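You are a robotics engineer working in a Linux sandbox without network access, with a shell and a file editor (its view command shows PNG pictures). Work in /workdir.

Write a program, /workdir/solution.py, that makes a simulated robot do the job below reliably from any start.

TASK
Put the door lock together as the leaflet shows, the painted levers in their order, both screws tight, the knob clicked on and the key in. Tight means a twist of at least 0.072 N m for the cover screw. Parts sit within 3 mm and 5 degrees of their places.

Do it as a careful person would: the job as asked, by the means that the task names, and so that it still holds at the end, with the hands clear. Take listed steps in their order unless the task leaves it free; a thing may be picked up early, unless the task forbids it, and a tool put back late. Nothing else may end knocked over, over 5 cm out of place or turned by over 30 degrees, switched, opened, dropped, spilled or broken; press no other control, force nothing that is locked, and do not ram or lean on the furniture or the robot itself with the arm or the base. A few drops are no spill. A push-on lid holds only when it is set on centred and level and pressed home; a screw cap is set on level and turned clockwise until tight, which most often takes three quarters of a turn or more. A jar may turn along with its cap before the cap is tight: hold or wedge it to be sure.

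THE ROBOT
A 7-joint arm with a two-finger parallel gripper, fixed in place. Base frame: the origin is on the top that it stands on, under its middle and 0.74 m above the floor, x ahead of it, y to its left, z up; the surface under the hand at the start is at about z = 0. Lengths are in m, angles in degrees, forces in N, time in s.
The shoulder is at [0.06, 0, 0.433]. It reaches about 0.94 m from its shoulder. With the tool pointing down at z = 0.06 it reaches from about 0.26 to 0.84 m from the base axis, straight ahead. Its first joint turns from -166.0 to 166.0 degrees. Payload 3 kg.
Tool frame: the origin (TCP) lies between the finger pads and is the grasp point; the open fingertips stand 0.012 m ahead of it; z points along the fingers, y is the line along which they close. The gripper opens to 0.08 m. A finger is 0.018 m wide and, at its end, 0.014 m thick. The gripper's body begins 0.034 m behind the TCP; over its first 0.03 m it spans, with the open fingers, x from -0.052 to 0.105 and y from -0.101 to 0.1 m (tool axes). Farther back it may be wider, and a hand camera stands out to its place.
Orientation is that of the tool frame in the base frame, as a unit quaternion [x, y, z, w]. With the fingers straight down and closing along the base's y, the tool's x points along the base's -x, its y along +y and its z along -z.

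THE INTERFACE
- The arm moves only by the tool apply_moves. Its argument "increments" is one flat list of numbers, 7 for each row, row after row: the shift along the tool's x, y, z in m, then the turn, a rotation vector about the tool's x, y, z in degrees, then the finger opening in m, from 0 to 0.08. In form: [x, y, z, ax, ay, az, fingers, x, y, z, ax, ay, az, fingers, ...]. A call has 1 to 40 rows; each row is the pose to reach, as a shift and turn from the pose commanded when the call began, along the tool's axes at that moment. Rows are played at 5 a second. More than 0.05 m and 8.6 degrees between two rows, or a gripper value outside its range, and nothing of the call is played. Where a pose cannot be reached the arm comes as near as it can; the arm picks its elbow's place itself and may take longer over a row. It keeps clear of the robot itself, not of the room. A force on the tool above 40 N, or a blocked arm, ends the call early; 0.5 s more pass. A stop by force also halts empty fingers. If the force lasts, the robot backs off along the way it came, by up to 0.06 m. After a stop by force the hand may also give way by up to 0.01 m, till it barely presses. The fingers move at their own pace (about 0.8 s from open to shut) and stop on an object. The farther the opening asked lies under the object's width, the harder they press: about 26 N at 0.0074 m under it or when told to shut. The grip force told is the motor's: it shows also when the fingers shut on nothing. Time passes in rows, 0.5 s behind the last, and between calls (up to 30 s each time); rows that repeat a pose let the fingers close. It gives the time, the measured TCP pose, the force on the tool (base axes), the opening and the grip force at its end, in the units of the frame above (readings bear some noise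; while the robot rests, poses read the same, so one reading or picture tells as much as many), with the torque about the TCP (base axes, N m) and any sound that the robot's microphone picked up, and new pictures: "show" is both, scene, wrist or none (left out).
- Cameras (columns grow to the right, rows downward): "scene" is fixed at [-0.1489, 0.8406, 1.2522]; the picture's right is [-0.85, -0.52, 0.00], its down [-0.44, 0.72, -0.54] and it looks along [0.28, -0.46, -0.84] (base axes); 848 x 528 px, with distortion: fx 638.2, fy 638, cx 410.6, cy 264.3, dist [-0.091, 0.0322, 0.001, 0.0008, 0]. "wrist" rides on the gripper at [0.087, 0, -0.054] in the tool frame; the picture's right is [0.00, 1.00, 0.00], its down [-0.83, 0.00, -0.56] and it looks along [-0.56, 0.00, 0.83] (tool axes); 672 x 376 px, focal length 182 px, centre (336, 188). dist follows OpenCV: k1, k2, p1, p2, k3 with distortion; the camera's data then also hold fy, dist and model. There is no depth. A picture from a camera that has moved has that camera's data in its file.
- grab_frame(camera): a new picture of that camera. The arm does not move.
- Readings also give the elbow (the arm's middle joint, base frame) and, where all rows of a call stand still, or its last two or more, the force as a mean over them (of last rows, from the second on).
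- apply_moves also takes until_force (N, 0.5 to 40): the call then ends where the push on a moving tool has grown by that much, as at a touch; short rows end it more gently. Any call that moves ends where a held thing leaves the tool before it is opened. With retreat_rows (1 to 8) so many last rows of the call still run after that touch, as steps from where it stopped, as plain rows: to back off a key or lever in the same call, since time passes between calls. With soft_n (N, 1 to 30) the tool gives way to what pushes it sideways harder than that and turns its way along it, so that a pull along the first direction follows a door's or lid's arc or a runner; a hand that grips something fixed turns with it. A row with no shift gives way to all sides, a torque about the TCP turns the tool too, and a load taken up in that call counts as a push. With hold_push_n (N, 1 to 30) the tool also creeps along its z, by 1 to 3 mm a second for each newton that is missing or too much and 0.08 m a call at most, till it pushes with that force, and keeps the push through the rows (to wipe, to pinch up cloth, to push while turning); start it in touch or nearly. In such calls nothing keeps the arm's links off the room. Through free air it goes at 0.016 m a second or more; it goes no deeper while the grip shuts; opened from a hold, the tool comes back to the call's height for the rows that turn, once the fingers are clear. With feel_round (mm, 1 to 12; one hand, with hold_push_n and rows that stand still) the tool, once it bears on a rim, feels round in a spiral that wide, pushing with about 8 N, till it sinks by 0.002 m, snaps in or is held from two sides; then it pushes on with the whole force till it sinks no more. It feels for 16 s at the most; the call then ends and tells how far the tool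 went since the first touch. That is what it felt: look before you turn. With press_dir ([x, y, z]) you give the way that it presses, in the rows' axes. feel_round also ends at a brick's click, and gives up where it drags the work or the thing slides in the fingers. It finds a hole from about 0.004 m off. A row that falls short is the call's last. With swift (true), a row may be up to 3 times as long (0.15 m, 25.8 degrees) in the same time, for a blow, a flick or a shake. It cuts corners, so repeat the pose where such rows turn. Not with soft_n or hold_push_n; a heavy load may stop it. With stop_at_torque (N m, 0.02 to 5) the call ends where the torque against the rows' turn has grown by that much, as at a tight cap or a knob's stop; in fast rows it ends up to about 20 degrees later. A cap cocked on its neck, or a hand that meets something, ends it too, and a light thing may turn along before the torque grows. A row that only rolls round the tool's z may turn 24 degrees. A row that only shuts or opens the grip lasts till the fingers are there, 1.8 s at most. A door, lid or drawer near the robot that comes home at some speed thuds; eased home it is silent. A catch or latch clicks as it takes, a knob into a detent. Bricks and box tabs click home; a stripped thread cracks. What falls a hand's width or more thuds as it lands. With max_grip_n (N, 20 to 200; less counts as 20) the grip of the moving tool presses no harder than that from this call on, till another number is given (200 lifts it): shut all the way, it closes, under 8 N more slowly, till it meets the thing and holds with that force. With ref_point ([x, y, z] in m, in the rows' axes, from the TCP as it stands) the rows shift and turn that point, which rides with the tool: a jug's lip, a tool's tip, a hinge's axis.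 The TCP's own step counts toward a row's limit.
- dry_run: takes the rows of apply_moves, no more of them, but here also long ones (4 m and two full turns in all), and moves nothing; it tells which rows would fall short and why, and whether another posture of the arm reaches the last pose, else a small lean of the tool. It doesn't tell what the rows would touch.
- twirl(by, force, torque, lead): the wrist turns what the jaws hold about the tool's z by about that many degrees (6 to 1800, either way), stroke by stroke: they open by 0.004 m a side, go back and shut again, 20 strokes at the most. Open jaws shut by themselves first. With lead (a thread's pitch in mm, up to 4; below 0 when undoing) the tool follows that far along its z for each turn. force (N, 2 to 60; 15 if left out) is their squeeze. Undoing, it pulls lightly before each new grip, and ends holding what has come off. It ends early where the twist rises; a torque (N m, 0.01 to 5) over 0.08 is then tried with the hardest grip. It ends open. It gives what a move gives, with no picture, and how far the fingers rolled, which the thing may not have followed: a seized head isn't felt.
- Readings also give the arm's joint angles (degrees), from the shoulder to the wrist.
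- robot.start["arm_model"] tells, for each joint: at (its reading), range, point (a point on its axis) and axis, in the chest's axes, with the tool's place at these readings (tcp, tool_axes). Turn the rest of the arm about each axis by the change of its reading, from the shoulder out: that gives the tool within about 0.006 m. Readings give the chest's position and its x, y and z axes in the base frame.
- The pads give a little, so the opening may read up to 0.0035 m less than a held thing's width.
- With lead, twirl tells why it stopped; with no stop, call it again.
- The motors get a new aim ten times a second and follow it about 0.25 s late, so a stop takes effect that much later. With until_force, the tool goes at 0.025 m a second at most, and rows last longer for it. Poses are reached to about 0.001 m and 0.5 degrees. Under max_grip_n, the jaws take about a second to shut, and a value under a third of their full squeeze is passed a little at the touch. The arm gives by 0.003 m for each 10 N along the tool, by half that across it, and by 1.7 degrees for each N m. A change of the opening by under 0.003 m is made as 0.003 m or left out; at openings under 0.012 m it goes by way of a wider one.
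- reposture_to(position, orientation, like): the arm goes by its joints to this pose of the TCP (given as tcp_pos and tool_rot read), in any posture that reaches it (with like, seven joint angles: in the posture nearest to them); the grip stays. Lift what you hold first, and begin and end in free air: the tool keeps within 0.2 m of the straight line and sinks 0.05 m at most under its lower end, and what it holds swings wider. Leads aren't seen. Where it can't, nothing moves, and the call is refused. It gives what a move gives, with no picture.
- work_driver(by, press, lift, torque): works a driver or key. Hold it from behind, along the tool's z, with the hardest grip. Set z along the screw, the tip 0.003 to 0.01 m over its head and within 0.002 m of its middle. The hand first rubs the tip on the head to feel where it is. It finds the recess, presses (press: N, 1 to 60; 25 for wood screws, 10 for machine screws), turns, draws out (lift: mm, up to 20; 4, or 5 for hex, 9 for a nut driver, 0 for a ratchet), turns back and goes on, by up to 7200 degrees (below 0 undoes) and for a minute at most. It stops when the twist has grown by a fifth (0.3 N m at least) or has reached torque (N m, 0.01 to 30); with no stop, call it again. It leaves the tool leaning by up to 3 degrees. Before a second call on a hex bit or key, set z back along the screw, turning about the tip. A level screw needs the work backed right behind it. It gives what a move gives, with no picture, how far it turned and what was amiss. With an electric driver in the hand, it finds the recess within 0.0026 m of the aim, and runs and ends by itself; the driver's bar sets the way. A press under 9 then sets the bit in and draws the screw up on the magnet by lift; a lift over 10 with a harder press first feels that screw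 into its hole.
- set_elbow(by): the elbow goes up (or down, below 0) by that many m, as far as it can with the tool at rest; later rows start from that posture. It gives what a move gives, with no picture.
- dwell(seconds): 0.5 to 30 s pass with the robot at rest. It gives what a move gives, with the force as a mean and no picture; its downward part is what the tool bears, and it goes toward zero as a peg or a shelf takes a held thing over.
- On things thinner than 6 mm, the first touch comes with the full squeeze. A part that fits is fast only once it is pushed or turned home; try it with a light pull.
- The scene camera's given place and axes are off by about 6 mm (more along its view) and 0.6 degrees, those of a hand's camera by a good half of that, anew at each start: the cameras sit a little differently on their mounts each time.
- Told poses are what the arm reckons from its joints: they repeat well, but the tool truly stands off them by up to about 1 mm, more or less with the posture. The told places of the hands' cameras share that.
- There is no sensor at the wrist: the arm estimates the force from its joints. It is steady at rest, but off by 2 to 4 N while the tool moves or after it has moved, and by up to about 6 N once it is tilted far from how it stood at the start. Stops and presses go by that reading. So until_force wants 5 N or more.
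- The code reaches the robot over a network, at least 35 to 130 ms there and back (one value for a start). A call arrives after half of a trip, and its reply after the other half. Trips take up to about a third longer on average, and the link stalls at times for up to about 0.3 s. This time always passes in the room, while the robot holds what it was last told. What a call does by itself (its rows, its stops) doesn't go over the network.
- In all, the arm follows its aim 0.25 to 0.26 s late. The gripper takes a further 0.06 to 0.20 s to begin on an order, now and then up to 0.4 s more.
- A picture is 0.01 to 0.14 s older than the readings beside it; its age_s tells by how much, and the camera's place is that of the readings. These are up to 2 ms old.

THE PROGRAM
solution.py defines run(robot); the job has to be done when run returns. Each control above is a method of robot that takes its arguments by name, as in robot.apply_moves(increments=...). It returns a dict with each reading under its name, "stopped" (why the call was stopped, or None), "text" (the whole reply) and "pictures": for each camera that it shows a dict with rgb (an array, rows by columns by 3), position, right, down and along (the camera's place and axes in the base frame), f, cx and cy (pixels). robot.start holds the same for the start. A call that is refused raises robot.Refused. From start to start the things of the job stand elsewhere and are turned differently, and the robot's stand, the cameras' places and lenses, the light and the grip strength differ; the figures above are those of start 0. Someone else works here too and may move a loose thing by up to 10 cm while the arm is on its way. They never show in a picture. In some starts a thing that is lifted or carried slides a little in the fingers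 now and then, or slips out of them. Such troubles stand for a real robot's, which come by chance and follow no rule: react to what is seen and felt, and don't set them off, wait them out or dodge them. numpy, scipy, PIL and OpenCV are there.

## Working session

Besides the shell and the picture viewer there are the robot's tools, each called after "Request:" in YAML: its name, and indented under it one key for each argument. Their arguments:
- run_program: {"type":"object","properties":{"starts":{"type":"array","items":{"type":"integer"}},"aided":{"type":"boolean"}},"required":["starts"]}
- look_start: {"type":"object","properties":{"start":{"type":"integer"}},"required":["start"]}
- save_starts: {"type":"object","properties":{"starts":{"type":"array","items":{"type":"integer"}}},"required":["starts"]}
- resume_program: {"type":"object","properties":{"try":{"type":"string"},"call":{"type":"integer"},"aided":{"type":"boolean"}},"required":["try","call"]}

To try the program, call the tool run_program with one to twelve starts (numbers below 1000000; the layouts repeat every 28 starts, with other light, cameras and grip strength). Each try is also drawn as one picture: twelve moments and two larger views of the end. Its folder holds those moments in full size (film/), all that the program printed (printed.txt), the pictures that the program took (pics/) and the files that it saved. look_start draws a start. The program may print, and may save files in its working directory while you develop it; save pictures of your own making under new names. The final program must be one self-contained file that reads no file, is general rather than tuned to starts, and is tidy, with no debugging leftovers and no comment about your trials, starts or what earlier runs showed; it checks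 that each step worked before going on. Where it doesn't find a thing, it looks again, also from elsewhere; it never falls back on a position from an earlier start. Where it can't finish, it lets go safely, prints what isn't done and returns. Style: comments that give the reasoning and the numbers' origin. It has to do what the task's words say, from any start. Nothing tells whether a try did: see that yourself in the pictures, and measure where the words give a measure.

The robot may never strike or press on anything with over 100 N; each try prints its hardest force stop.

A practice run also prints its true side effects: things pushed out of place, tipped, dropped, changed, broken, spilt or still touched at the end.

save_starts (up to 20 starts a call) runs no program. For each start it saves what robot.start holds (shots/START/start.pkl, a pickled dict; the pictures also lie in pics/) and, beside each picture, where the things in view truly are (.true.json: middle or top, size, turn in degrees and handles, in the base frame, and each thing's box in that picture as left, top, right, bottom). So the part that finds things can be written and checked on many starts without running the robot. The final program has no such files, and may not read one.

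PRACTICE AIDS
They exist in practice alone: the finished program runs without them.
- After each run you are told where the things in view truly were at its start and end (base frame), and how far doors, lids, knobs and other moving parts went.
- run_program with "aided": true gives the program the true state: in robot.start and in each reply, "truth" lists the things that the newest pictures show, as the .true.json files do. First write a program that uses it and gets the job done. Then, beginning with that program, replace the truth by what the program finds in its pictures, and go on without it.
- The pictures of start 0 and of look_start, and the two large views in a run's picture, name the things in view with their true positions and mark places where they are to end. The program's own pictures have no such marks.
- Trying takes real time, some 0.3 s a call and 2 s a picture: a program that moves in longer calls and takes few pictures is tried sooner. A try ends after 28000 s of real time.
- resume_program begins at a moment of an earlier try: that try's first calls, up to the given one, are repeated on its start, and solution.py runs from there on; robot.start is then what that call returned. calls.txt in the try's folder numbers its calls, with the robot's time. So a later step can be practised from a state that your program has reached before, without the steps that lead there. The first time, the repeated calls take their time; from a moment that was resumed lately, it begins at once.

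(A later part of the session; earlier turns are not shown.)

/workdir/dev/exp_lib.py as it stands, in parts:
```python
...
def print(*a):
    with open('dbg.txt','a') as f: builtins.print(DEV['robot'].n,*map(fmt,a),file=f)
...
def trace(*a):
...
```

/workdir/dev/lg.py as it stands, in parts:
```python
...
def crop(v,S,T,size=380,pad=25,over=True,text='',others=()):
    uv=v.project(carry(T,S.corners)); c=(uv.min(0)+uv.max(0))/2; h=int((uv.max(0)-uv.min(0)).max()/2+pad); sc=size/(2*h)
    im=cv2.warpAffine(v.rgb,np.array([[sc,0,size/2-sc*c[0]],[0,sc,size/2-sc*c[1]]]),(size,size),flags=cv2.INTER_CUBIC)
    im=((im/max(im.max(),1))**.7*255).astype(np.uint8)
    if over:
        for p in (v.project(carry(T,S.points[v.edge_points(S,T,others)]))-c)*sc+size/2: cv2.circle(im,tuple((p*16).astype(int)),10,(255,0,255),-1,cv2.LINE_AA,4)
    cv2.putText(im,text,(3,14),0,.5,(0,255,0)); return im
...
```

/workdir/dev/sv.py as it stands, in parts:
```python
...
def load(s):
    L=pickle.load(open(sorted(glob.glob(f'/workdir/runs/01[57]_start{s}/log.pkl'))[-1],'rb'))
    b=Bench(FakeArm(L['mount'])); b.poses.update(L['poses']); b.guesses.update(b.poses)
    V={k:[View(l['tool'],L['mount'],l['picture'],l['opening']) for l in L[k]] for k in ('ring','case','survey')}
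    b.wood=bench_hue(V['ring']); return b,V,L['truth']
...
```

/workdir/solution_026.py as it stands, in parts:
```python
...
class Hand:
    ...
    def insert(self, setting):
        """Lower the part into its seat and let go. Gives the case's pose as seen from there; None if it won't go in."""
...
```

View /workdir/runs/026_start136/film.png

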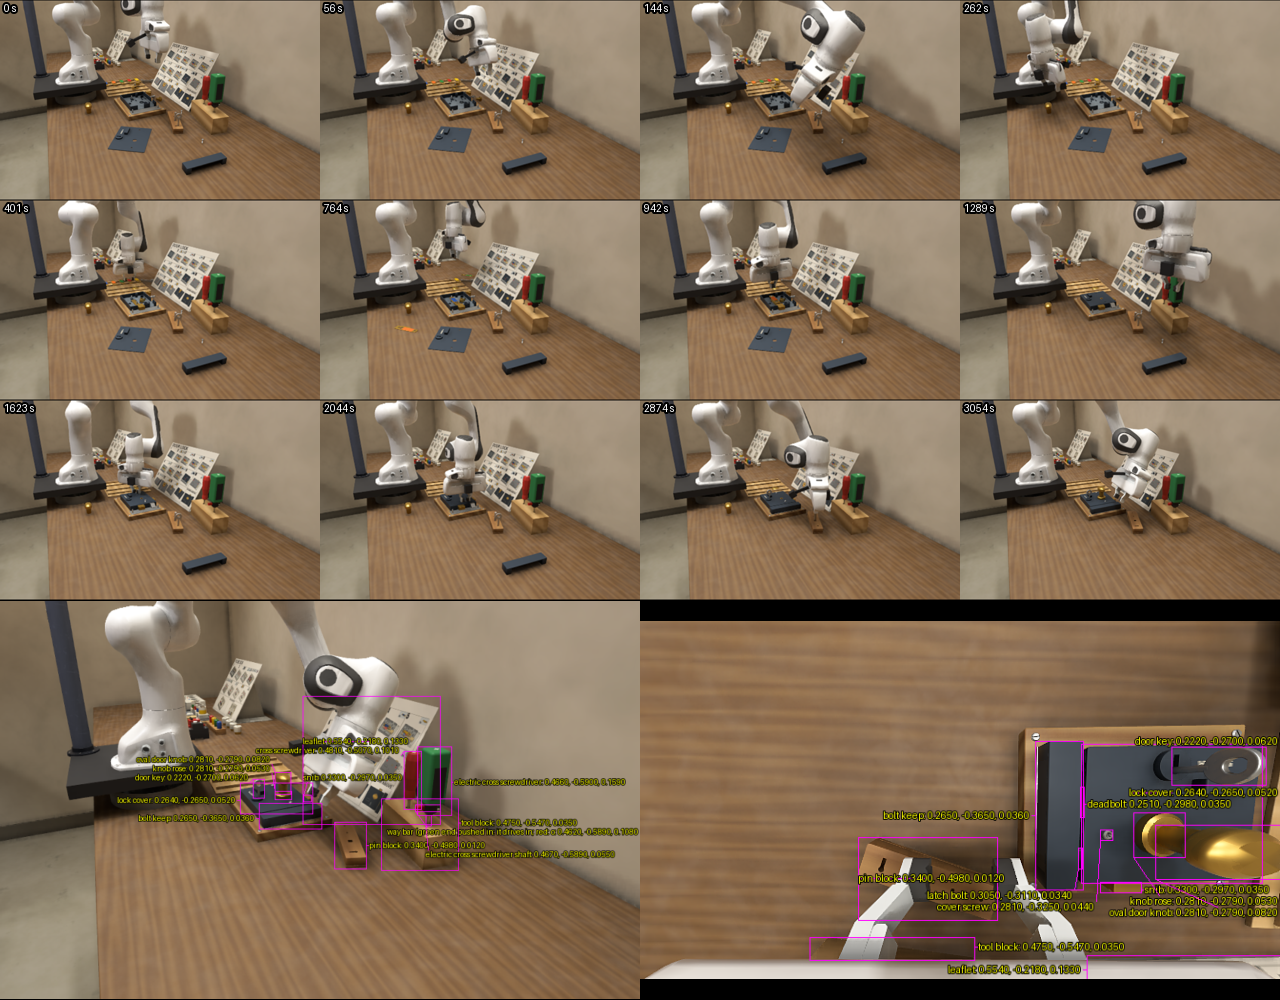

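```bash
cd /workdir; python3 - <<'E'
from PIL import Image, ImageDraw
import glob,os,time
im=Image.new('RGB',(1920,1440))
for i,s in enumerate(range(135,147)):
    f=Image.open(f'/workdir/runs/026_start{s}/film.png').crop((640,620,1280,980)); ImageDraw.Draw(f).text((5,5),str(s),fill='cyan'); im.paste(f,(640*(i%3),360*(i//3)))
im.save('/workdir/v/a.png')
seen=set()
for d in sorted(glob.glob('/workdir/runs/0*')):
    k=os.path.basename(d)[:3]
    n=len(glob.glob(f'/workdir/runs/{k}*'))
    if k in seen: continue
    seen.add(k)
    try: L=open(d+'/calls.txt').read().splitlines()
    except: L=['']
    ts=[os.path.getmtime(f) for f in glob.glob(d+'/*')+glob.glob(d+'/pics/*')]
    print(os.path.basename(d),n,L[-1] if L else '',time.strftime('%d %H:%M:%S',time.gmtime(min(ts))),time.strftime('%H:%M:%S',time.gmtime(max(ts))), sorted(os.listdir(d+'/pics'))[:1] if os.path.isdir(d+'/pics') else '')
E
ls dev
```

```text
003_start1 1  01 00:00:00 08:59:29 ['000_scene.json']
004_start0 1 15 26.3 s apply_moves 01 00:00:00 09:00:59 ['000_scene.json']
005_start0 1 34 31.8 s grab_frame 01 00:00:00 09:03:29 ['000_scene.json']
006_start18 1 48 59.1 s apply_moves 01 00:00:00 09:05:32 ['000_scene.json']
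007_start0 5 184 266.3 s grab_frame 01 00:00:00 09:10:18 ['000_scene.json']
008_start14 1 110 144.1 s apply_moves 01 00:00:00 09:22:14 ['000_scene.json']
009_start14 1 300 392.4 s apply_moves 01 00:00:00 09:30:37 ['135_wrist.json']
010_start14 1 358 601.6 s apply_moves 01 00:00:00 09:39:10 ['345_wrist.json']
011_start14 1 304 393.4 s apply_moves 01 00:00:00 09:40:23 ['346_wrist.json']
012_start14 1 501 695.0 s apply_moves 01 00:00:00 09:50:23 ['346_wrist.json']
013_start18 4 17 23.0 s apply_moves 01 00:00:00 09:54:47 ['000_scene.json']
014_start0 2 69 123.4 s reposture_to 01 00:00:00 10:04:20 ['000_scene.json']
015_start0 4 62 103.7 s reposture_to 01 00:00:00 10:07:59 ['000_scene.json']
016_start14 1  01 00:00:00 10:11:21 ['000_scene.json']
017_start20 8 120 220.0 s apply_moves 01 00:00:00 18:13:15 ['000_scene.json']
018_start1 4 672 1028.5 s apply_moves 01 00:00:00 20:29:38 ['000_scene.json']
019_start0 10 942 1735.9 s twirl 01 00:00:00 21:37:44 ['000_scene.json']
020_start0 4 183 264.5 s apply_moves 01 00:00:00 22:32:52 ['000_scene.json']
021_start14 8 209 394.8 s apply_moves 01 00:00:00 23:04:07 ['000_scene.json']
022_start102 11 1390 2535.2 s apply_moves 01 00:00:00 00:44:11 ['000_scene.json']
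023_start0 5 385 934.8 s twirl 01 00:00:00 01:20:56 ['000_scene.json']
024_start112 11 1140 2186.6 s apply_moves 01 00:00:00 02:43:19 ['000_scene.json']
025_start122 12 1021 1929.0 s apply_moves 01 00:00:00 04:19:33 ['000_scene.json']
026_start135 12 1059 1987.0 s apply_moves 01 00:00:00 05:48:09 ['000_scene.json']
__pycache__
base0.py
bb.py
bench.pkl
br.py
calib0.pkl
calib0.py
calib1.pkl
cam.py
collect_main.py
d.sh
e.py
e1.py
ed.py
exp1.py
exp2.py
exp3.py
exp_lib.py
fin.sh
fit1.py
fit2.py
fv.py
go_on.py
k.py
kin.py
kp.py
ld.py
lg.py
lv.py
mc.py
mc0.txt
mc1.txt
meas.py
mf.py
mfx.py
mk.sh
mkb.py
mkposes.py
modelfit.py
mount14.pkl
nb.py
nc.py
pk.py
pl.py
poses
rf.py
sb.py
sheet.py
sm.py
smoke.py
st.py
sv.py
t.py
t18.py
t2.py
t3.py
tp.py
tr.py
view0.py
why.py
why2.py
wz.py
```

View /workdir/v/a.png

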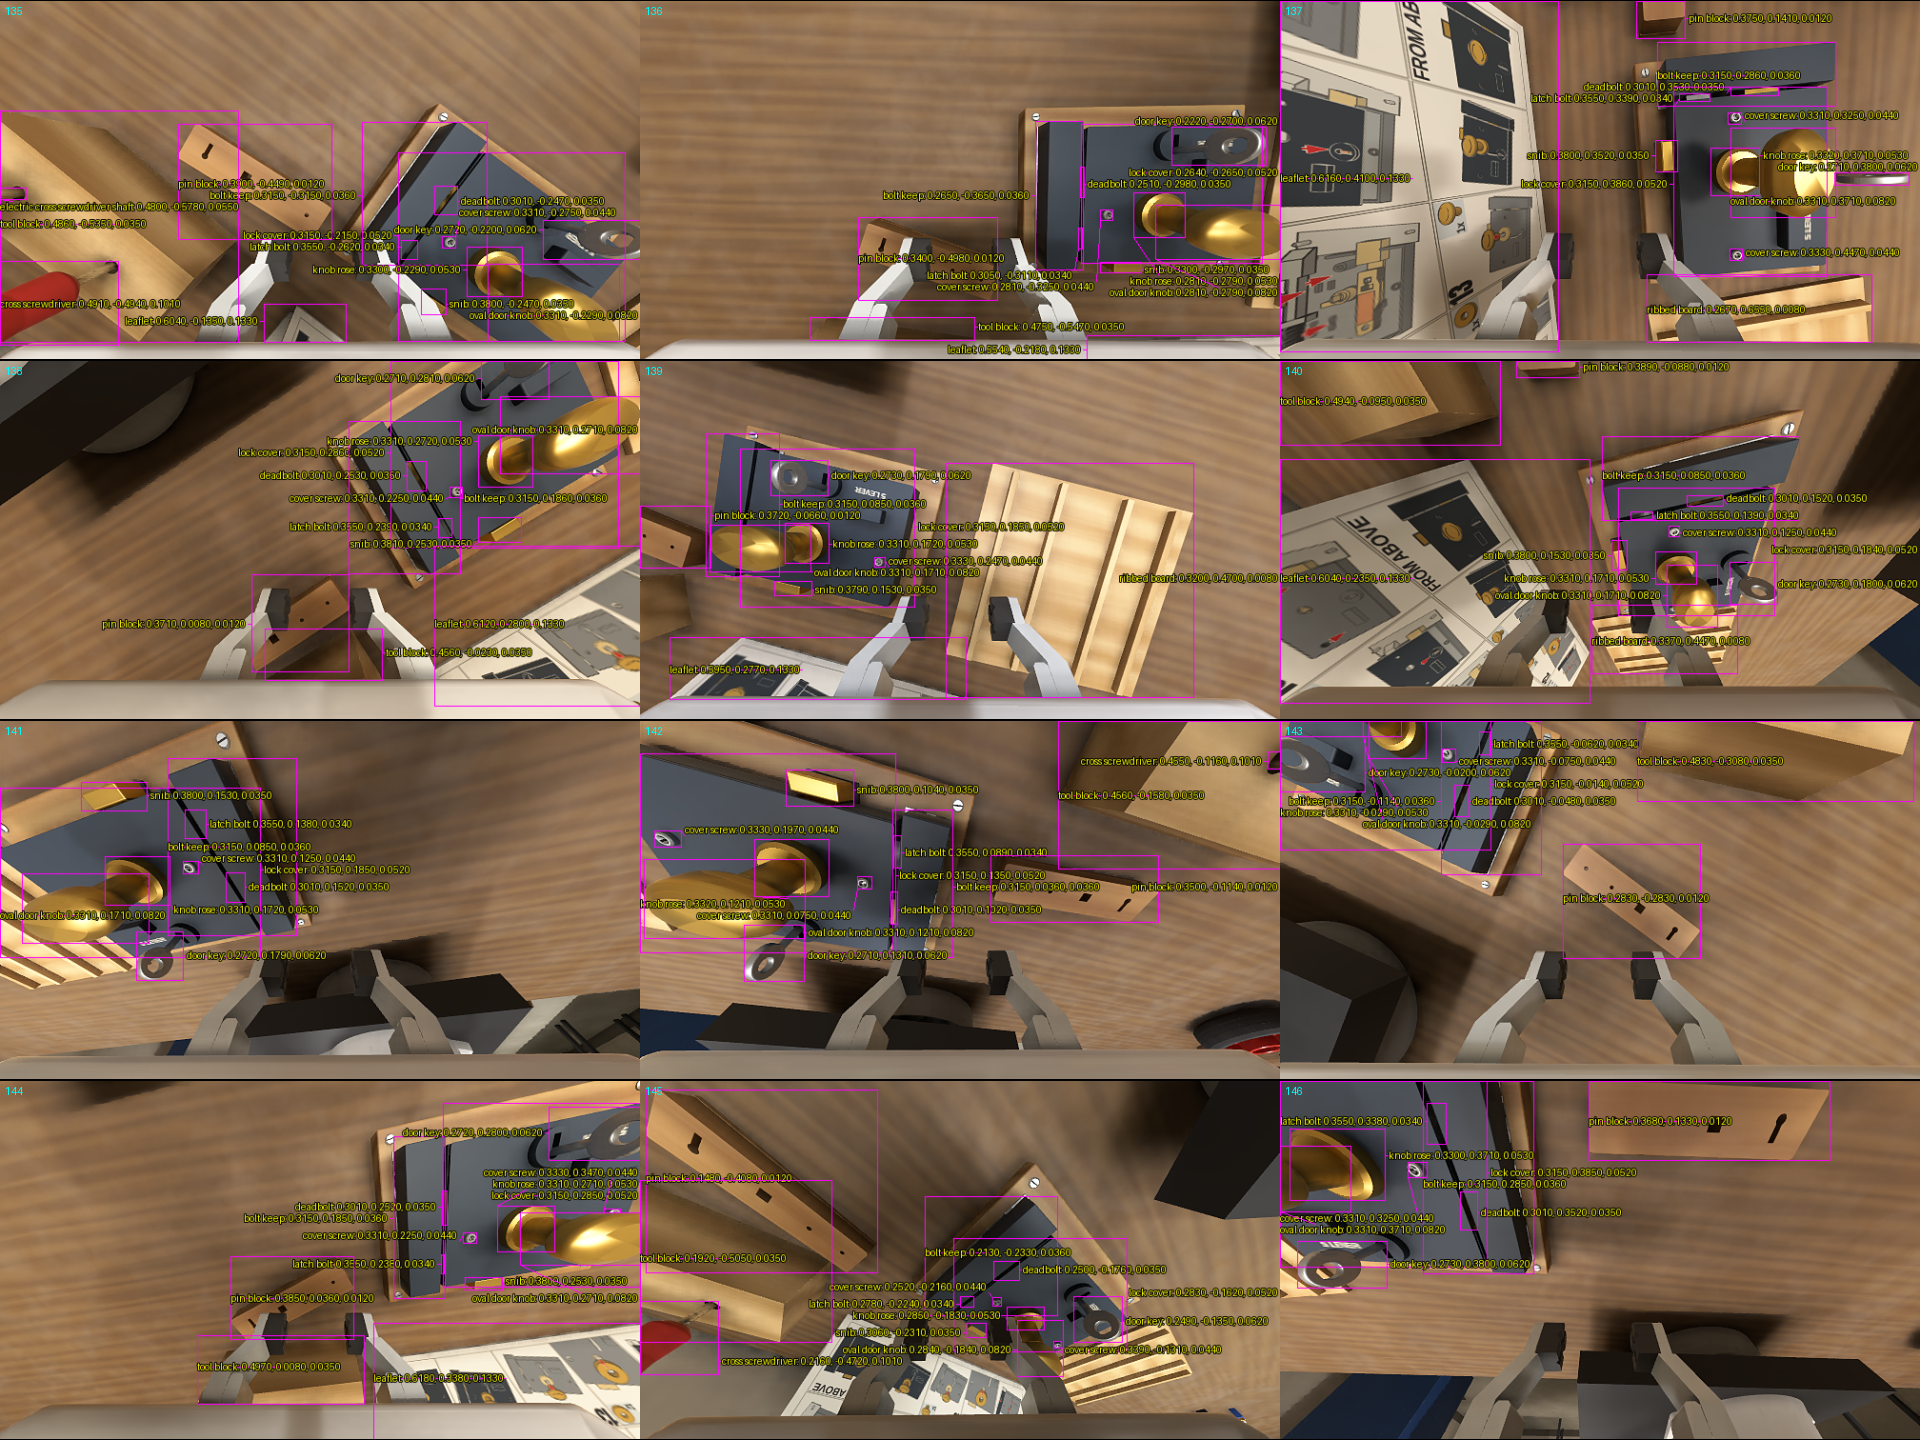

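```bash
cd /workdir; cat > dev/inside.py <<'E'
import re,json,glob,sys,numpy as np,cv2
run=sys.argv[1]
C={135:(.315,-.215,-90),136:(.265,-.265,-90),137:(.315,.385,-90),138:(.315,.285,-90),139:(.315,.185,-90),140:(.315,.185,-90),141:(.315,.185,-90),142:(.315,.135,-90),143:(.315,-.015,-90),144:(.315,.285,-90),145:(.283,-.162,-135),146:(.315,.385,-90)}
if len(sys.argv)>2: C=eval(sys.argv[2])
out=[]
for s,(x,y,a) in C.items():
    d=f'/workdir/runs/{run}_start{s}/'; P=open(d+'printed.txt').read()
    t0=int(re.findall(r'(\d+) s: the latch bolt is in',P)[-1]); t1=int(re.search(r'(\d+) s: the cover is in',P)[1])-45
    T={int(l.split()[0]):float(l.split()[1]) for l in open(d+'calls.txt')}
    best=None; a=np.radians(a)
    u,v=np.meshgrid(np.linspace(-.09,.11,480),np.linspace(.085,-.075,384)); W=np.stack([x+u*np.cos(a)-v*np.sin(a),y+u*np.sin(a)+v*np.cos(a),u*0+.04],-1)
    for f in sorted(glob.glob(d+'pics/*wrist.json')):
        j=json.load(open(f)); R=np.array([j['right'],j['down'],j['along']]); L=(W[::48,::48]-j['position'])@R.T; p=L[...,:2]/L[...,2:]*j['f']+[336,188]
        if not((L[...,2]>0)&(p[...,0]>0)&(p[...,0]<672)&(p[...,1]>0)&(p[...,1]<250)).mean()>.9: continue
        L=(W-j['position'])@R.T; p=(L[...,:2]/L[...,2:]*j['f']+[335.5,187.5]).astype(np.float32)
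        im=cv2.remap(cv2.imread(f[:-4]+'png'),p,None,cv2.INTER_CUBIC); b,g,r=im[225:250,130:230].reshape(-1,3).mean(0)
        if r>1.6*b and L[...,2].mean()<.24: best=max(best or (0,),(int(f.split('/')[-1].split('_')[0]),im),key=lambda k:k[0])
    im=best[1]; cv2.putText(im,f'{s}:{best[0]}',(4,18),0,.6,(255,255,0),2); out.append(im)
out+=[out[0]*0]*(-len(out)%4)
cv2.imwrite('/workdir/v/a.png',np.vstack([np.hstack(out[i:i+4]) for i in range(0,len(out),4)]))
E
timeout 100 python3 dev/inside.py 026
for d in runs/02[2345]_*; do g=$(grep -h -E '^[0-9]+ shut (knob|cover|deadbolt|snib)' $d/dbg.txt | awk '{print $NF}' | sort -n | tail -1); gs=$(grep -h -E '^[0-9]+ shut (first|second)' $d/dbg.txt | awk '{printf "%s/%s ", $5,$NF}'); f=$(grep -h -E '^[0-9]+ twirl first' $d/dbg.txt | tail -1 | awk '{print $5}'); s=$(grep -h -E '^[0-9]+ twirl second' $d/dbg.txt | tail -1 | awk '{print $5}'); [ -n "$f" ] && echo $g $f $s ${d#runs/} $gs; done | sort -n | cut -c1-90; for s in $(seq 135 146); do echo -n "$s $(date -r runs/026_start$s/calls.txt +%H:%M) "; done
```

```text
25.6 2202.0 2209.0 025_start129 7.8/25.1 7.8/24.8
26.2 79.0 540.0 023_start0 8.0/25.9 8.0/25.9
26.4 the the 022_start102 8.0/25.9 8.0/25.6 8.0/26.2
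28.5 2647.0 2256.0 024_start116 7.7/27.9 7.9/27.7
29.2 the the 022_start87 8.0/28.9 15.4/28.9 8.0/28.6 8.0/28.9
30.2 3429.0 2804.0 024_start119 7.8/30.1 7.8/30.1 7.8/29.8
30.3 2408.0 2577.0 025_start133 7.8/29.7 7.8/29.8 8.1/30.0
30.4 4507.0 5091.0 025_start128 7.8/29.9 7.8/30.1 8.1/29.8
31.4 363.0 344.0 023_start1 8.1/31.1 7.9/30.8
31.7 2809.0 2795.0 025_start132 7.9/31.4 7.8/30.8 15.5/31.2 7.8/30.8 7.9/30.8
31.9 443.0 499.0 023_start10 8.1/31.0 7.8/31.3
32.3 the the 022_start104 7.4/31.6 12.7/32.1 13.2/31.7 13.0/31.9 13.2/31.9
33.2 10289.0 2200.0 025_start127 7.8/33.2 7.8/32.5 7.8/33.0
34.4 2288.0 2334.0 024_start112 7.7/33.6 7.8/34.2
34.4 the the 022_start92 7.8/33.8 7.8/33.5
34.5 2206.0 2386.0 025_start125 7.8/33.7 7.8/33.6
34.6 the the 022_start93 7.5/34.5 2.7/33.9 33.0/33.6 0.0/26.5 7.7/33.6
34.9 2344.0 3866.0 024_start113 8.0/35.2 7.8/36.1
35.2 the the 022_start111 7.7/35.4 7.7/35.6 7.7/35.0
35.6 the the 022_start88 7.8/35.3 7.8/35.2
36.4 the the 022_start109 7.8/35.7 7.8/36.2 7.5/36.1 7.8/36.4 7.8/36.3
38.5 2564.0 2231.0 024_start117 7.8/38.1 7.8/38.2 15.6/38.0 7.8/38.1 7.8/38.2 7.8/38.0
38.8 2214.0 2255.0 024_start114 7.8/37.9 7.7/38.1 7.8/37.7
39.2 2182.0 0.0 024_start121 8.0/38.8 7.6/39.0 14.4/38.6 7.6/39.2 7.6/39.2 7.6/39.5 7.6/38
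39.4 2462.0 2254.0 025_start134 7.8/38.8 7.8/38.1 7.8/39.0
39.5 427.0 171.0 023_start13 7.8/39.0 7.8/38.9
39.7 the the 022_start98 7.8/38.9 7.8/38.6 7.8/39.2 8.1/39.2 7.8/39.4 7.8/38.9
41.2 the the 022_start90 7.8/41.3 7.8/41.1 7.8/41.0
41.3 2519.0 2771.0 024_start120 7.7/41.3 7.7/40.4
41.4 2261.0 2202.0 025_start122 7.6/40.5 7.6/41.4
41.7 2284.0 3131.0 025_start131 7.8/41.2 7.7/40.9 7.7/40.4
42.3 2298.0 2209.0 025_start124 7.6/41.3 7.9/41.9
42.5 0.0 2248.0 024_start115 7.5/42.2 7.5/41.7 7.7/42.2 7.7/41.9 15.2/41.8 14.5/42.2 7.7/4
43.2 2988.0 2179.0 025_start123 7.6/43.2 7.6/43.1 7.6/42.8 7.9/42.5
43.7 the the 022_start107 7.7/43.3 7.8/42.9
135 00:00 136 00:00 137 00:00 138 00:00 139 00:00 140 00:00 141 00:00 142 00:00 143 00:00 144 00:00 145 00:00 146 00:00 
```

View /workdir/v/a.png

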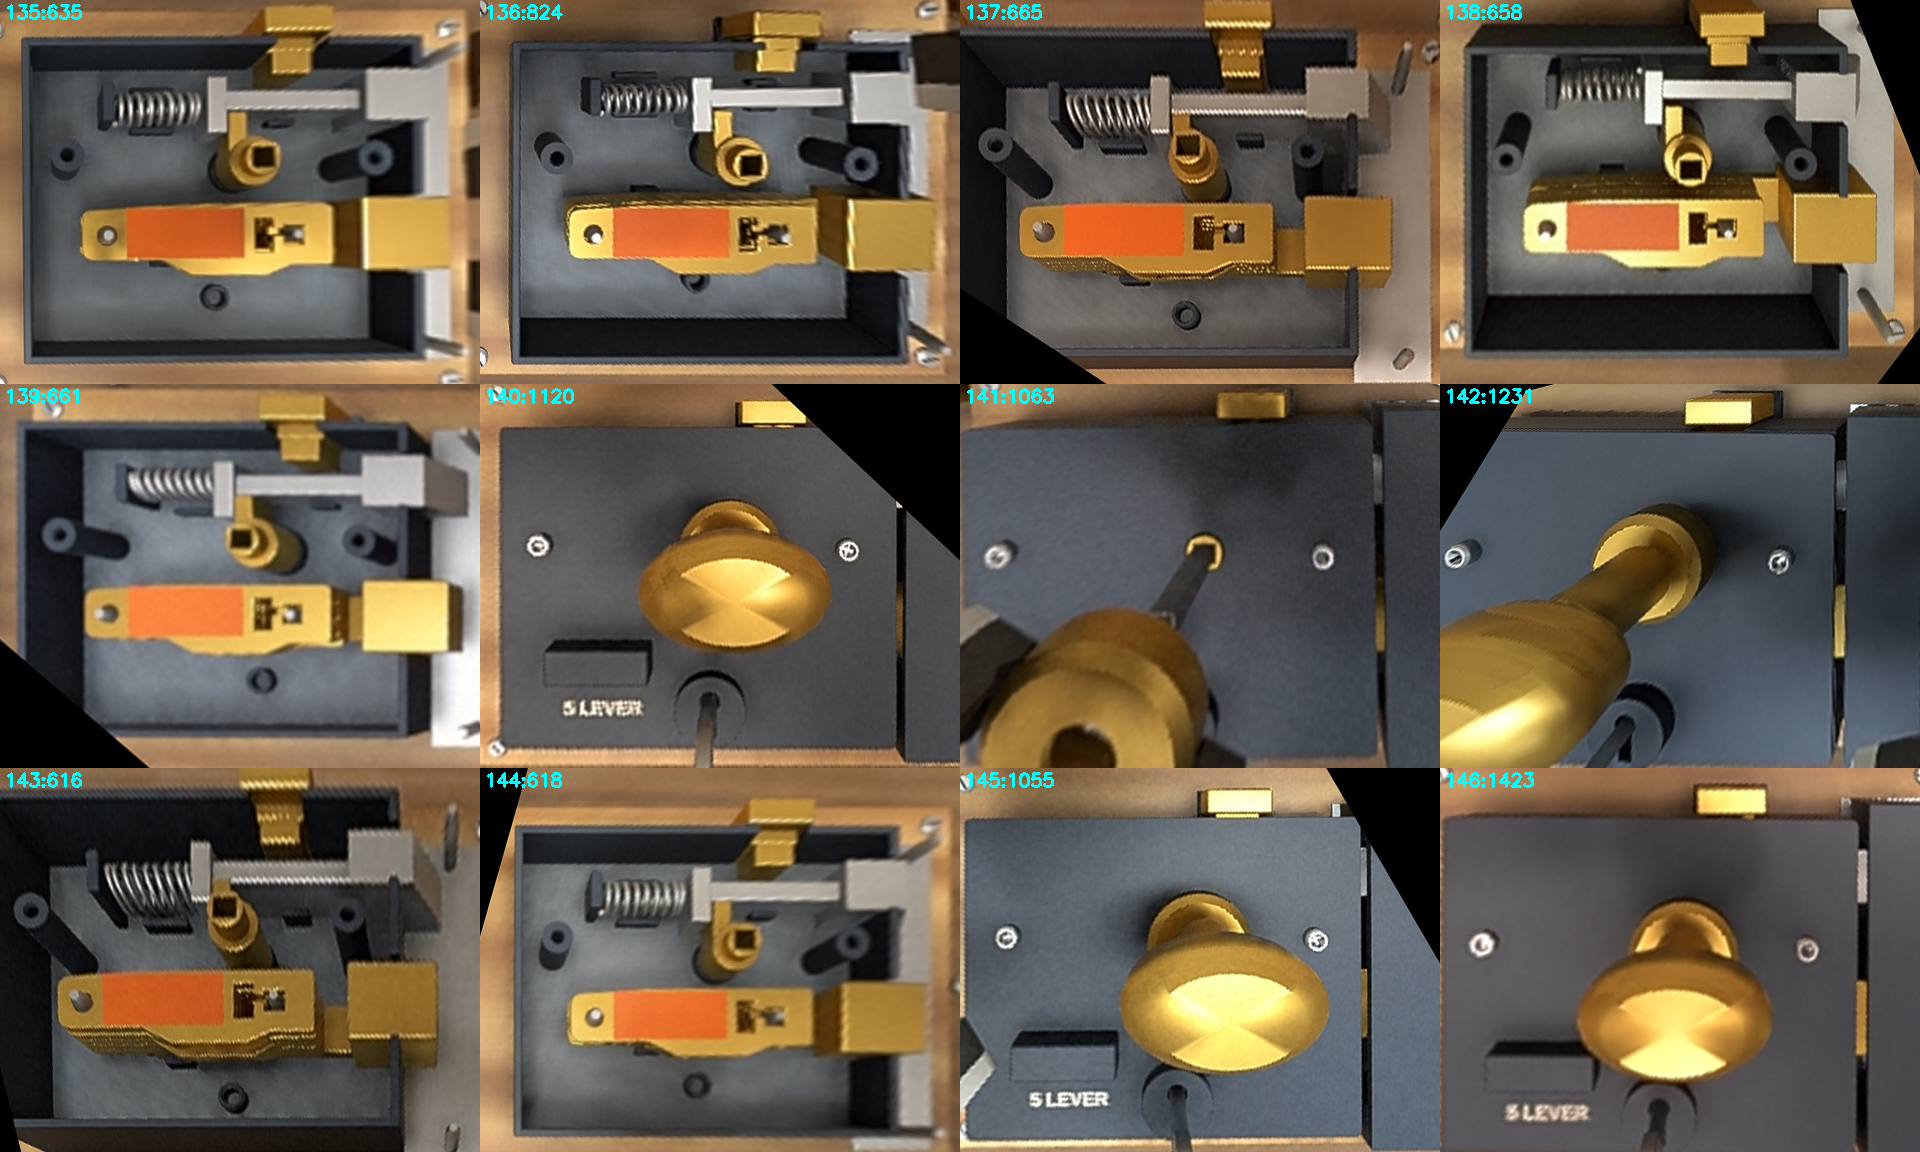

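```bash
cd /workdir/dev; cat > t.py <<'E'
import sys,re; sys.path.insert(0,'/workdir')
from solution_026 import *
for d in sys.argv[1:]:
    print(d); prev=None
    for l in open(f'/workdir/runs/{d}/trace.txt'):
        m=re.search(r't=([\d.]+) p=(\[.*?\]) F=(\[.*?\]) w=(\S+) q=(\[.*?\])(.*)',l)
        if not m: continue
        t=float(m[1]); p=np.array(eval(m[2]))*1e3; q=np.array(eval(m[5]))
        if ' twirl ' in l: print(l.split()[0],'%3.0fs'%(t-prev[0]),prev[1].round(1),(p-prev[1]).round(1),m[3],'q7',prev[2][6],q[6],m[6][:22])
        prev=(t,p,q)
E
python3 t.py 025_start127 | head -42; ls ../runs/01[0-2]*/ ../runs/023_start0; grep -h -i -E 'twirl|twist|roll' ../runs/01[0-2]*/*.txt | grep -v '^[0-9]* [0-9.]* s twirl' | cut -c1-260 | tail -22
```

```text
025_start127
809  30s [332.4 147.1  64.4] [-0.2 -0.2 -1.6] [-0.7, 2.5, 4.3] q7 -92 85   
811  38s [332.3 147.   63.8] [0.3 0.  0.2] [-2.1, -1.6, 1.9] q7 85 91   
813  38s [332.6 146.8  62.2] [-0.3  0.1  0.2] [-1.1, -0.7, 1.8] q7 91 91   
815  54s [332.3 146.9  62.4] [-0.1 -0.1 -0.4] [0.2, -0.9, 2.3] q7 91 -40   
817  28s [332.3 146.9  61.2] [ 0.4  0.1 -0.1] [2.2, -0.1, 2.3] q7 -41 40   
819  20s [332.7 147.   61.2] [-0.5  0.1  0.4] [0.7, 0.2, 1.9] q7 40 85   
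821  45s [332.3 147.1  61.6] [0.6 0.5 0. ] [1.7, 1.2, 2.0] q7 85 42   
823  28s [332.9 147.6  61.6] [ 0.2 -0.9  0.3] [1.7, -1.0, 2.1] q7 42 91   
825  26s [333.4 146.6  61.2] [-0.8  0.3  1.3] [1.1, 0.6, 2.3] q7 91 43   
827  19s [332.6 146.9  61.6] [0.8 0.4 0.1] [-0.1, 0.8, 2.8] q7 43 91   
829  25s [333.4 147.3  61.7] [-1.  -0.4  0.8] [1.3, 0.8, 2.6] q7 91 44   
831  20s [332.9 146.9  60.6] [-0.9  0.2  0.7] [1.7, 0.4, 3.3] q7 43 90   
833  26s [332.  147.1  61.3] [0.5 0.3 0.1] [1.0, 0.9, 4.1] q7 90 45   
835  16s [332.5 147.4  61.4] [0.9 0.5 2.3] [1.6, -1.7, 1.1] q7 45 88  the force on the tool
857  13s [331.8 147.8  60.8] [-0.1 -0.4 -0.1] [0.5, 0.6, 0.6] q7 -169 61   
859  28s [331.6 147.2  61.7] [-0.5  0.3  0.2] [1.0, 1.3, -0.7] q7 61 100   
861  28s [331.1 147.4  61. ] [1.8 0.2 0.8] [-1.0, -2.4, 3.5] q7 100 65   
863  43s [332.9 147.7  60.7] [ 0.  -1.3  0.9] [0.8, -1.8, 2.9] q7 64 111   
865  37s [333.  146.6  60.7] [-0.6  0.1  0.8] [0.8, -1.1, 2.8] q7 111 63   
867  31s [332.4 146.8  60.9] [-0.5 -0.1  0.6] [2.7, -0.7, 3.5] q7 63 79   
869  29s [331.9 146.7  61.5] [0.4 0.5 0.1] [2.1, -0.5, 0.6] q7 79 19   
871  19s [332.4 147.2  61.6] [ 0.9 -0.2  0.5] [-1.6, -0.5, 2.9] q7 19 77   
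873  28s [333.4 147.2  61.1] [-0.9  0.4  0.2] [0.7, -0.5, 1.9] q7 77 19   
875  18s [332.5 147.6  61.3] [ 1.  -0.6  1. ] [-0.3, 1.0, 0.9] q7 19 81   
877  47s [333.8 146.9  60.8] [-1.2 -0.1  0.5] [0.3, -2.6, 0.1] q7 81 19   
879  20s [332.6 146.8  61.3] [0.5 1.2 0.7] [1.8, 1.1, 1.7] q7 19 78   
881  29s [333. 148.  61.] [ 0.7 -0.4  0.9] [1.1, 0.4, 2.1] q7 78 88   
883  29s [333.5 147.6  60.8] [-0.8 -0.5  0.9] [0.2, 0.3, 2.4] q7 88 43   
904  18s [332.6 147.3  60.9] [ 0.  -0.1  0.1] [1.7, 0.9, 2.9] q7 -102 30   
906  55s [332.6 147.2  61. ] [ 0.3 -0.7 -0.1] [0.2, 0.1, 1.9] q7 30 -46   
908  38s [332.9 146.5  60.9] [-0.4  0.4  0.4] [0.9, 1.2, 2.3] q7 -46 34   
910  18s [332.5 147.   61.3] [0.5 0.1 0.9] [-0.8, -1.3, 0.6] q7 34 86   
912  29s [333.  146.9  61. ] [-0.5  0.1  0.1] [-2.3, -1.3, 2.1] q7 87 96   
914  27s [332.5 147.   61.1] [-0.4  0.9  0.8] [0.8, -0.4, 2.1] q7 96 56   
916  15s [332.3 147.5  60.9] [ 0.5 -0.8 -0.2] [-0.5, 0.3, 1.0] q7 56 92  the twist at the wris
927  38s [330.5  24.8  64.7] [ 0.   0.1 -0.8] [1.8, 0.8, 1.9] q7 83 86   
929  37s [330.5  24.9  64. ] [ 0.7 -0.2 -2.7] [0.6, -0.2, 0.4] q7 86 89   
931  37s [331.3  24.4  62.8] [-1.   0.9 -1.8] [1.2, 0.0, 3.0] q7 89 88   
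933  37s [330.2  25.3  62.3] [ 0.1  0.  -1. ] [0.9, -1.9, 3.0] q7 88 88   
935  33s [330.3  25.3  61.3] [ 0.3  0.  -0.4] [1.5, -1.2, 2.1] q7 88 24  the twist at the wris
../runs/010_start14/:
calls.txt
dbg.txt
film
film.png
log.pkl
pics
printed.txt
solution.py

../runs/011_start14/:
calls.txt
dbg.txt
film
film.png
log.pkl
pics
printed.txt
solution.py

../runs/012_start14/:
calls.txt
dbg.txt
film
film.png
log.pkl
pics
printed.txt
solution.py

../runs/023_start0:
calls.txt
dbg.txt
film
film.png
log.pkl
pics
printed.txt
solution.py
state273.pkl
state312.pkl
state349.pkl
state38.pkl
state79.pkl
trace.txt
     None ['clock: 482.6', 'tcp_pos: [0.4849, -0.014, 0.0606]', 'ft_force: [-0.4, 1.1, 0.2]', 'wrist_torque: [-0.17, -0.08, 0.06]', 'gripper_width: 0.0149', 'grip_force: 0.0', 'fingers rolled: 1010.0', 'strokes: 7']
     the twist at the wrist rose to the torque asked for ['clock: 561.3', 'tcp_pos: [0.4851, -0.0143, 0.0601]', 'ft_force: [-0.4, 0.8, 0.9]', 'wrist_torque: [-0.19, -0.06, 0.01]', 'gripper_width: 0.0146', 'grip_force: 0.0', 'fingers rolled: 663.0', 'strokes: 9
     the jaws are shut, and hold nothing ['clock: 599.7', 'tcp_pos: [0.5961, -0.1322, 0.059]', 'ft_force: [0.1, 2.8, 1.8]', 'wrist_torque: [-0.29, -0.14, 0.24]', 'gripper_width: 0.0', 'grip_force: 31.0', 'stops so far: 1, the hardest at 40 N', 'fingers rolled:
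```

```bash
cd /workdir/dev; cat exp3.py; grep -h FITTED ../runs/023_*/dbg.txt | head -20; grep -h survey ../runs/023_*/dbg.txt | sed 's/{.*}//'; cat ../shots/0/pics/*wrist.true.json 2>/dev/null | head -c 700; for d in ../runs/025_* ../runs/024_*; do echo -n "${d#../runs/} "; grep -h -E 'FITTED (latch|cover|second)' $d/dbg.txt | awk '{printf "%s ", $1}'; echo; done
```

```text
def restore(robot,s):
    st=pickle.load(open(f'/workdir/dev/poses/state{s}.pkl','rb')); j=Job(robot); b=j.bench
    b.poses,b.guesses,b.wood,j.arm.mount=st['poses'],st['guesses'],st['wood'],st['mount']; b.unknown_height=60
    j.arm.line(at(z=max(0, 340 - j.arm.aim[2, 3] / MM)) @ j.arm.aim)
    return j
def steps(j,names,tries=2):
    for name in names:
        j.hand.failures=[]
        try:
            if name=='tighten':
                for n in SCREWS: n in j.bench.fitted and j.persist(j.tighten,n,2)
            else: j.persist(j.advance,name,tries); j.bench.fitted.append(name); trace('FITTED',name)
        except Exception as e:
            print('GAVE UP',name,e if isinstance(e,Setback) else traceback.format_exc()); j.free_hand()
            if name=='cover': return
def main(robot):
    s=[k for k in range(32) if length(np.subtract(pickle.load(open(f'/workdir/shots/{k}/start.pkl','rb'))['tcp_pos'],robot.start['tcp_pos']))<3e-4][0]
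    if os.path.exists(f'/workdir/dev/poses/state{s}.pkl'): j=restore(robot,s)
    else: j=Job(robot); j.get_bearings()
    EXP(j,s)
run=guarded(main)
38 FITTED spring t=79 cpu=3 sim=53 mem=205
79 FITTED latch bolt t=159 cpu=6 sim=111 mem=205
273 FITTED cover t=561 cpu=31 sim=409 mem=205
312 FITTED first screw t=630 cpu=34 sim=462 mem=205
349 FITTED second screw t=701 cpu=36 sim=514 mem=205
42 FITTED spring t=91 cpu=4 sim=59 mem=205
81 FITTED latch bolt t=164 cpu=6 sim=112 mem=205
174 FITTED cover t=362 cpu=18 sim=243 mem=205
210 FITTED first screw t=432 cpu=20 sim=293 mem=207
252 FITTED second screw t=520 cpu=22 sim=357 mem=207
    else: j.persist(j.advance,name,tries); j.bench.fitted.append(name); trace('FITTED',name)
92 FITTED latch bolt t=213 cpu=21 sim=143 mem=206
270 FITTED cover t=597 cpu=41 sim=425 mem=211
308 FITTED first screw t=673 cpu=43 sim=480 mem=211
345 FITTED second screw t=742 cpu=45 sim=529 mem=211
42 FITTED spring t=89 cpu=3 sim=59 mem=205
83 FITTED latch bolt t=173 cpu=6 sim=123 mem=205
121 FITTED cover t=257 cpu=10 sim=179 mem=205
160 FITTED first screw t=339 cpu=12 sim=233 mem=205
208 FITTED second screw t=435 cpu=14 sim=302 mem=205
{"time_s": 0.0, "things": [{"name": "deadbolt", "centre": [0.194, 0.565, 0.013], "size": [0.124, 0.03, 0.019], "yaw": -89.0, "tilt": 15, "foot_top_z": [0.0, 0.026]}, {"name": "red-painted lock lever", "centre": [0.386, 0.518, 0.016], "size": [0.102, 0.026, 0.002], "yaw": -88.0, "tilt": 0, "foot_top_z": [0.015, 0.018]}, {"name": "blue-painted lock lever", "centre": [0.229, 0.513, 0.016], "size": [0.102, 0.027, 0.002], "yaw": -88.0, "tilt": 0, "foot_top_z": [0.015, 0.018]}, {"name": "yellow-painted lock lever", "centre": [0.436, 0.519, 0.016], "size": [0.102, 0.029, 0.002], "yaw": -88.0, "tilt": 0, "foot_top_z": [0.015, 0.018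]}, {"name": "green-painted lock lever", "centre": [0.333, 0.516, 0.0025_start122 568 651 756 
025_start123 576 738 851 
025_start124 547 738 866 
025_start125 572 625 705 
025_start126 
025_start127 569 661 801 
025_start128 585 718 836 934 
025_start129 606 743 844 
025_start131 601 805 892 
025_start132 657 749 920 
025_start133 713 966 1072 
025_start134 535 624 812 
024_start112 522 709 874 
024_start113 553 629 725 
024_start114 590 801 934 
024_start115 567 676 1453 
024_start116 571 660 851 
024_start117 666 761 1007 1090 
024_start118 
024_start119 802 896 1106 
024_start120 682 729 804 
024_start121 784 934 1151 1488 1855 
024_start130 
```

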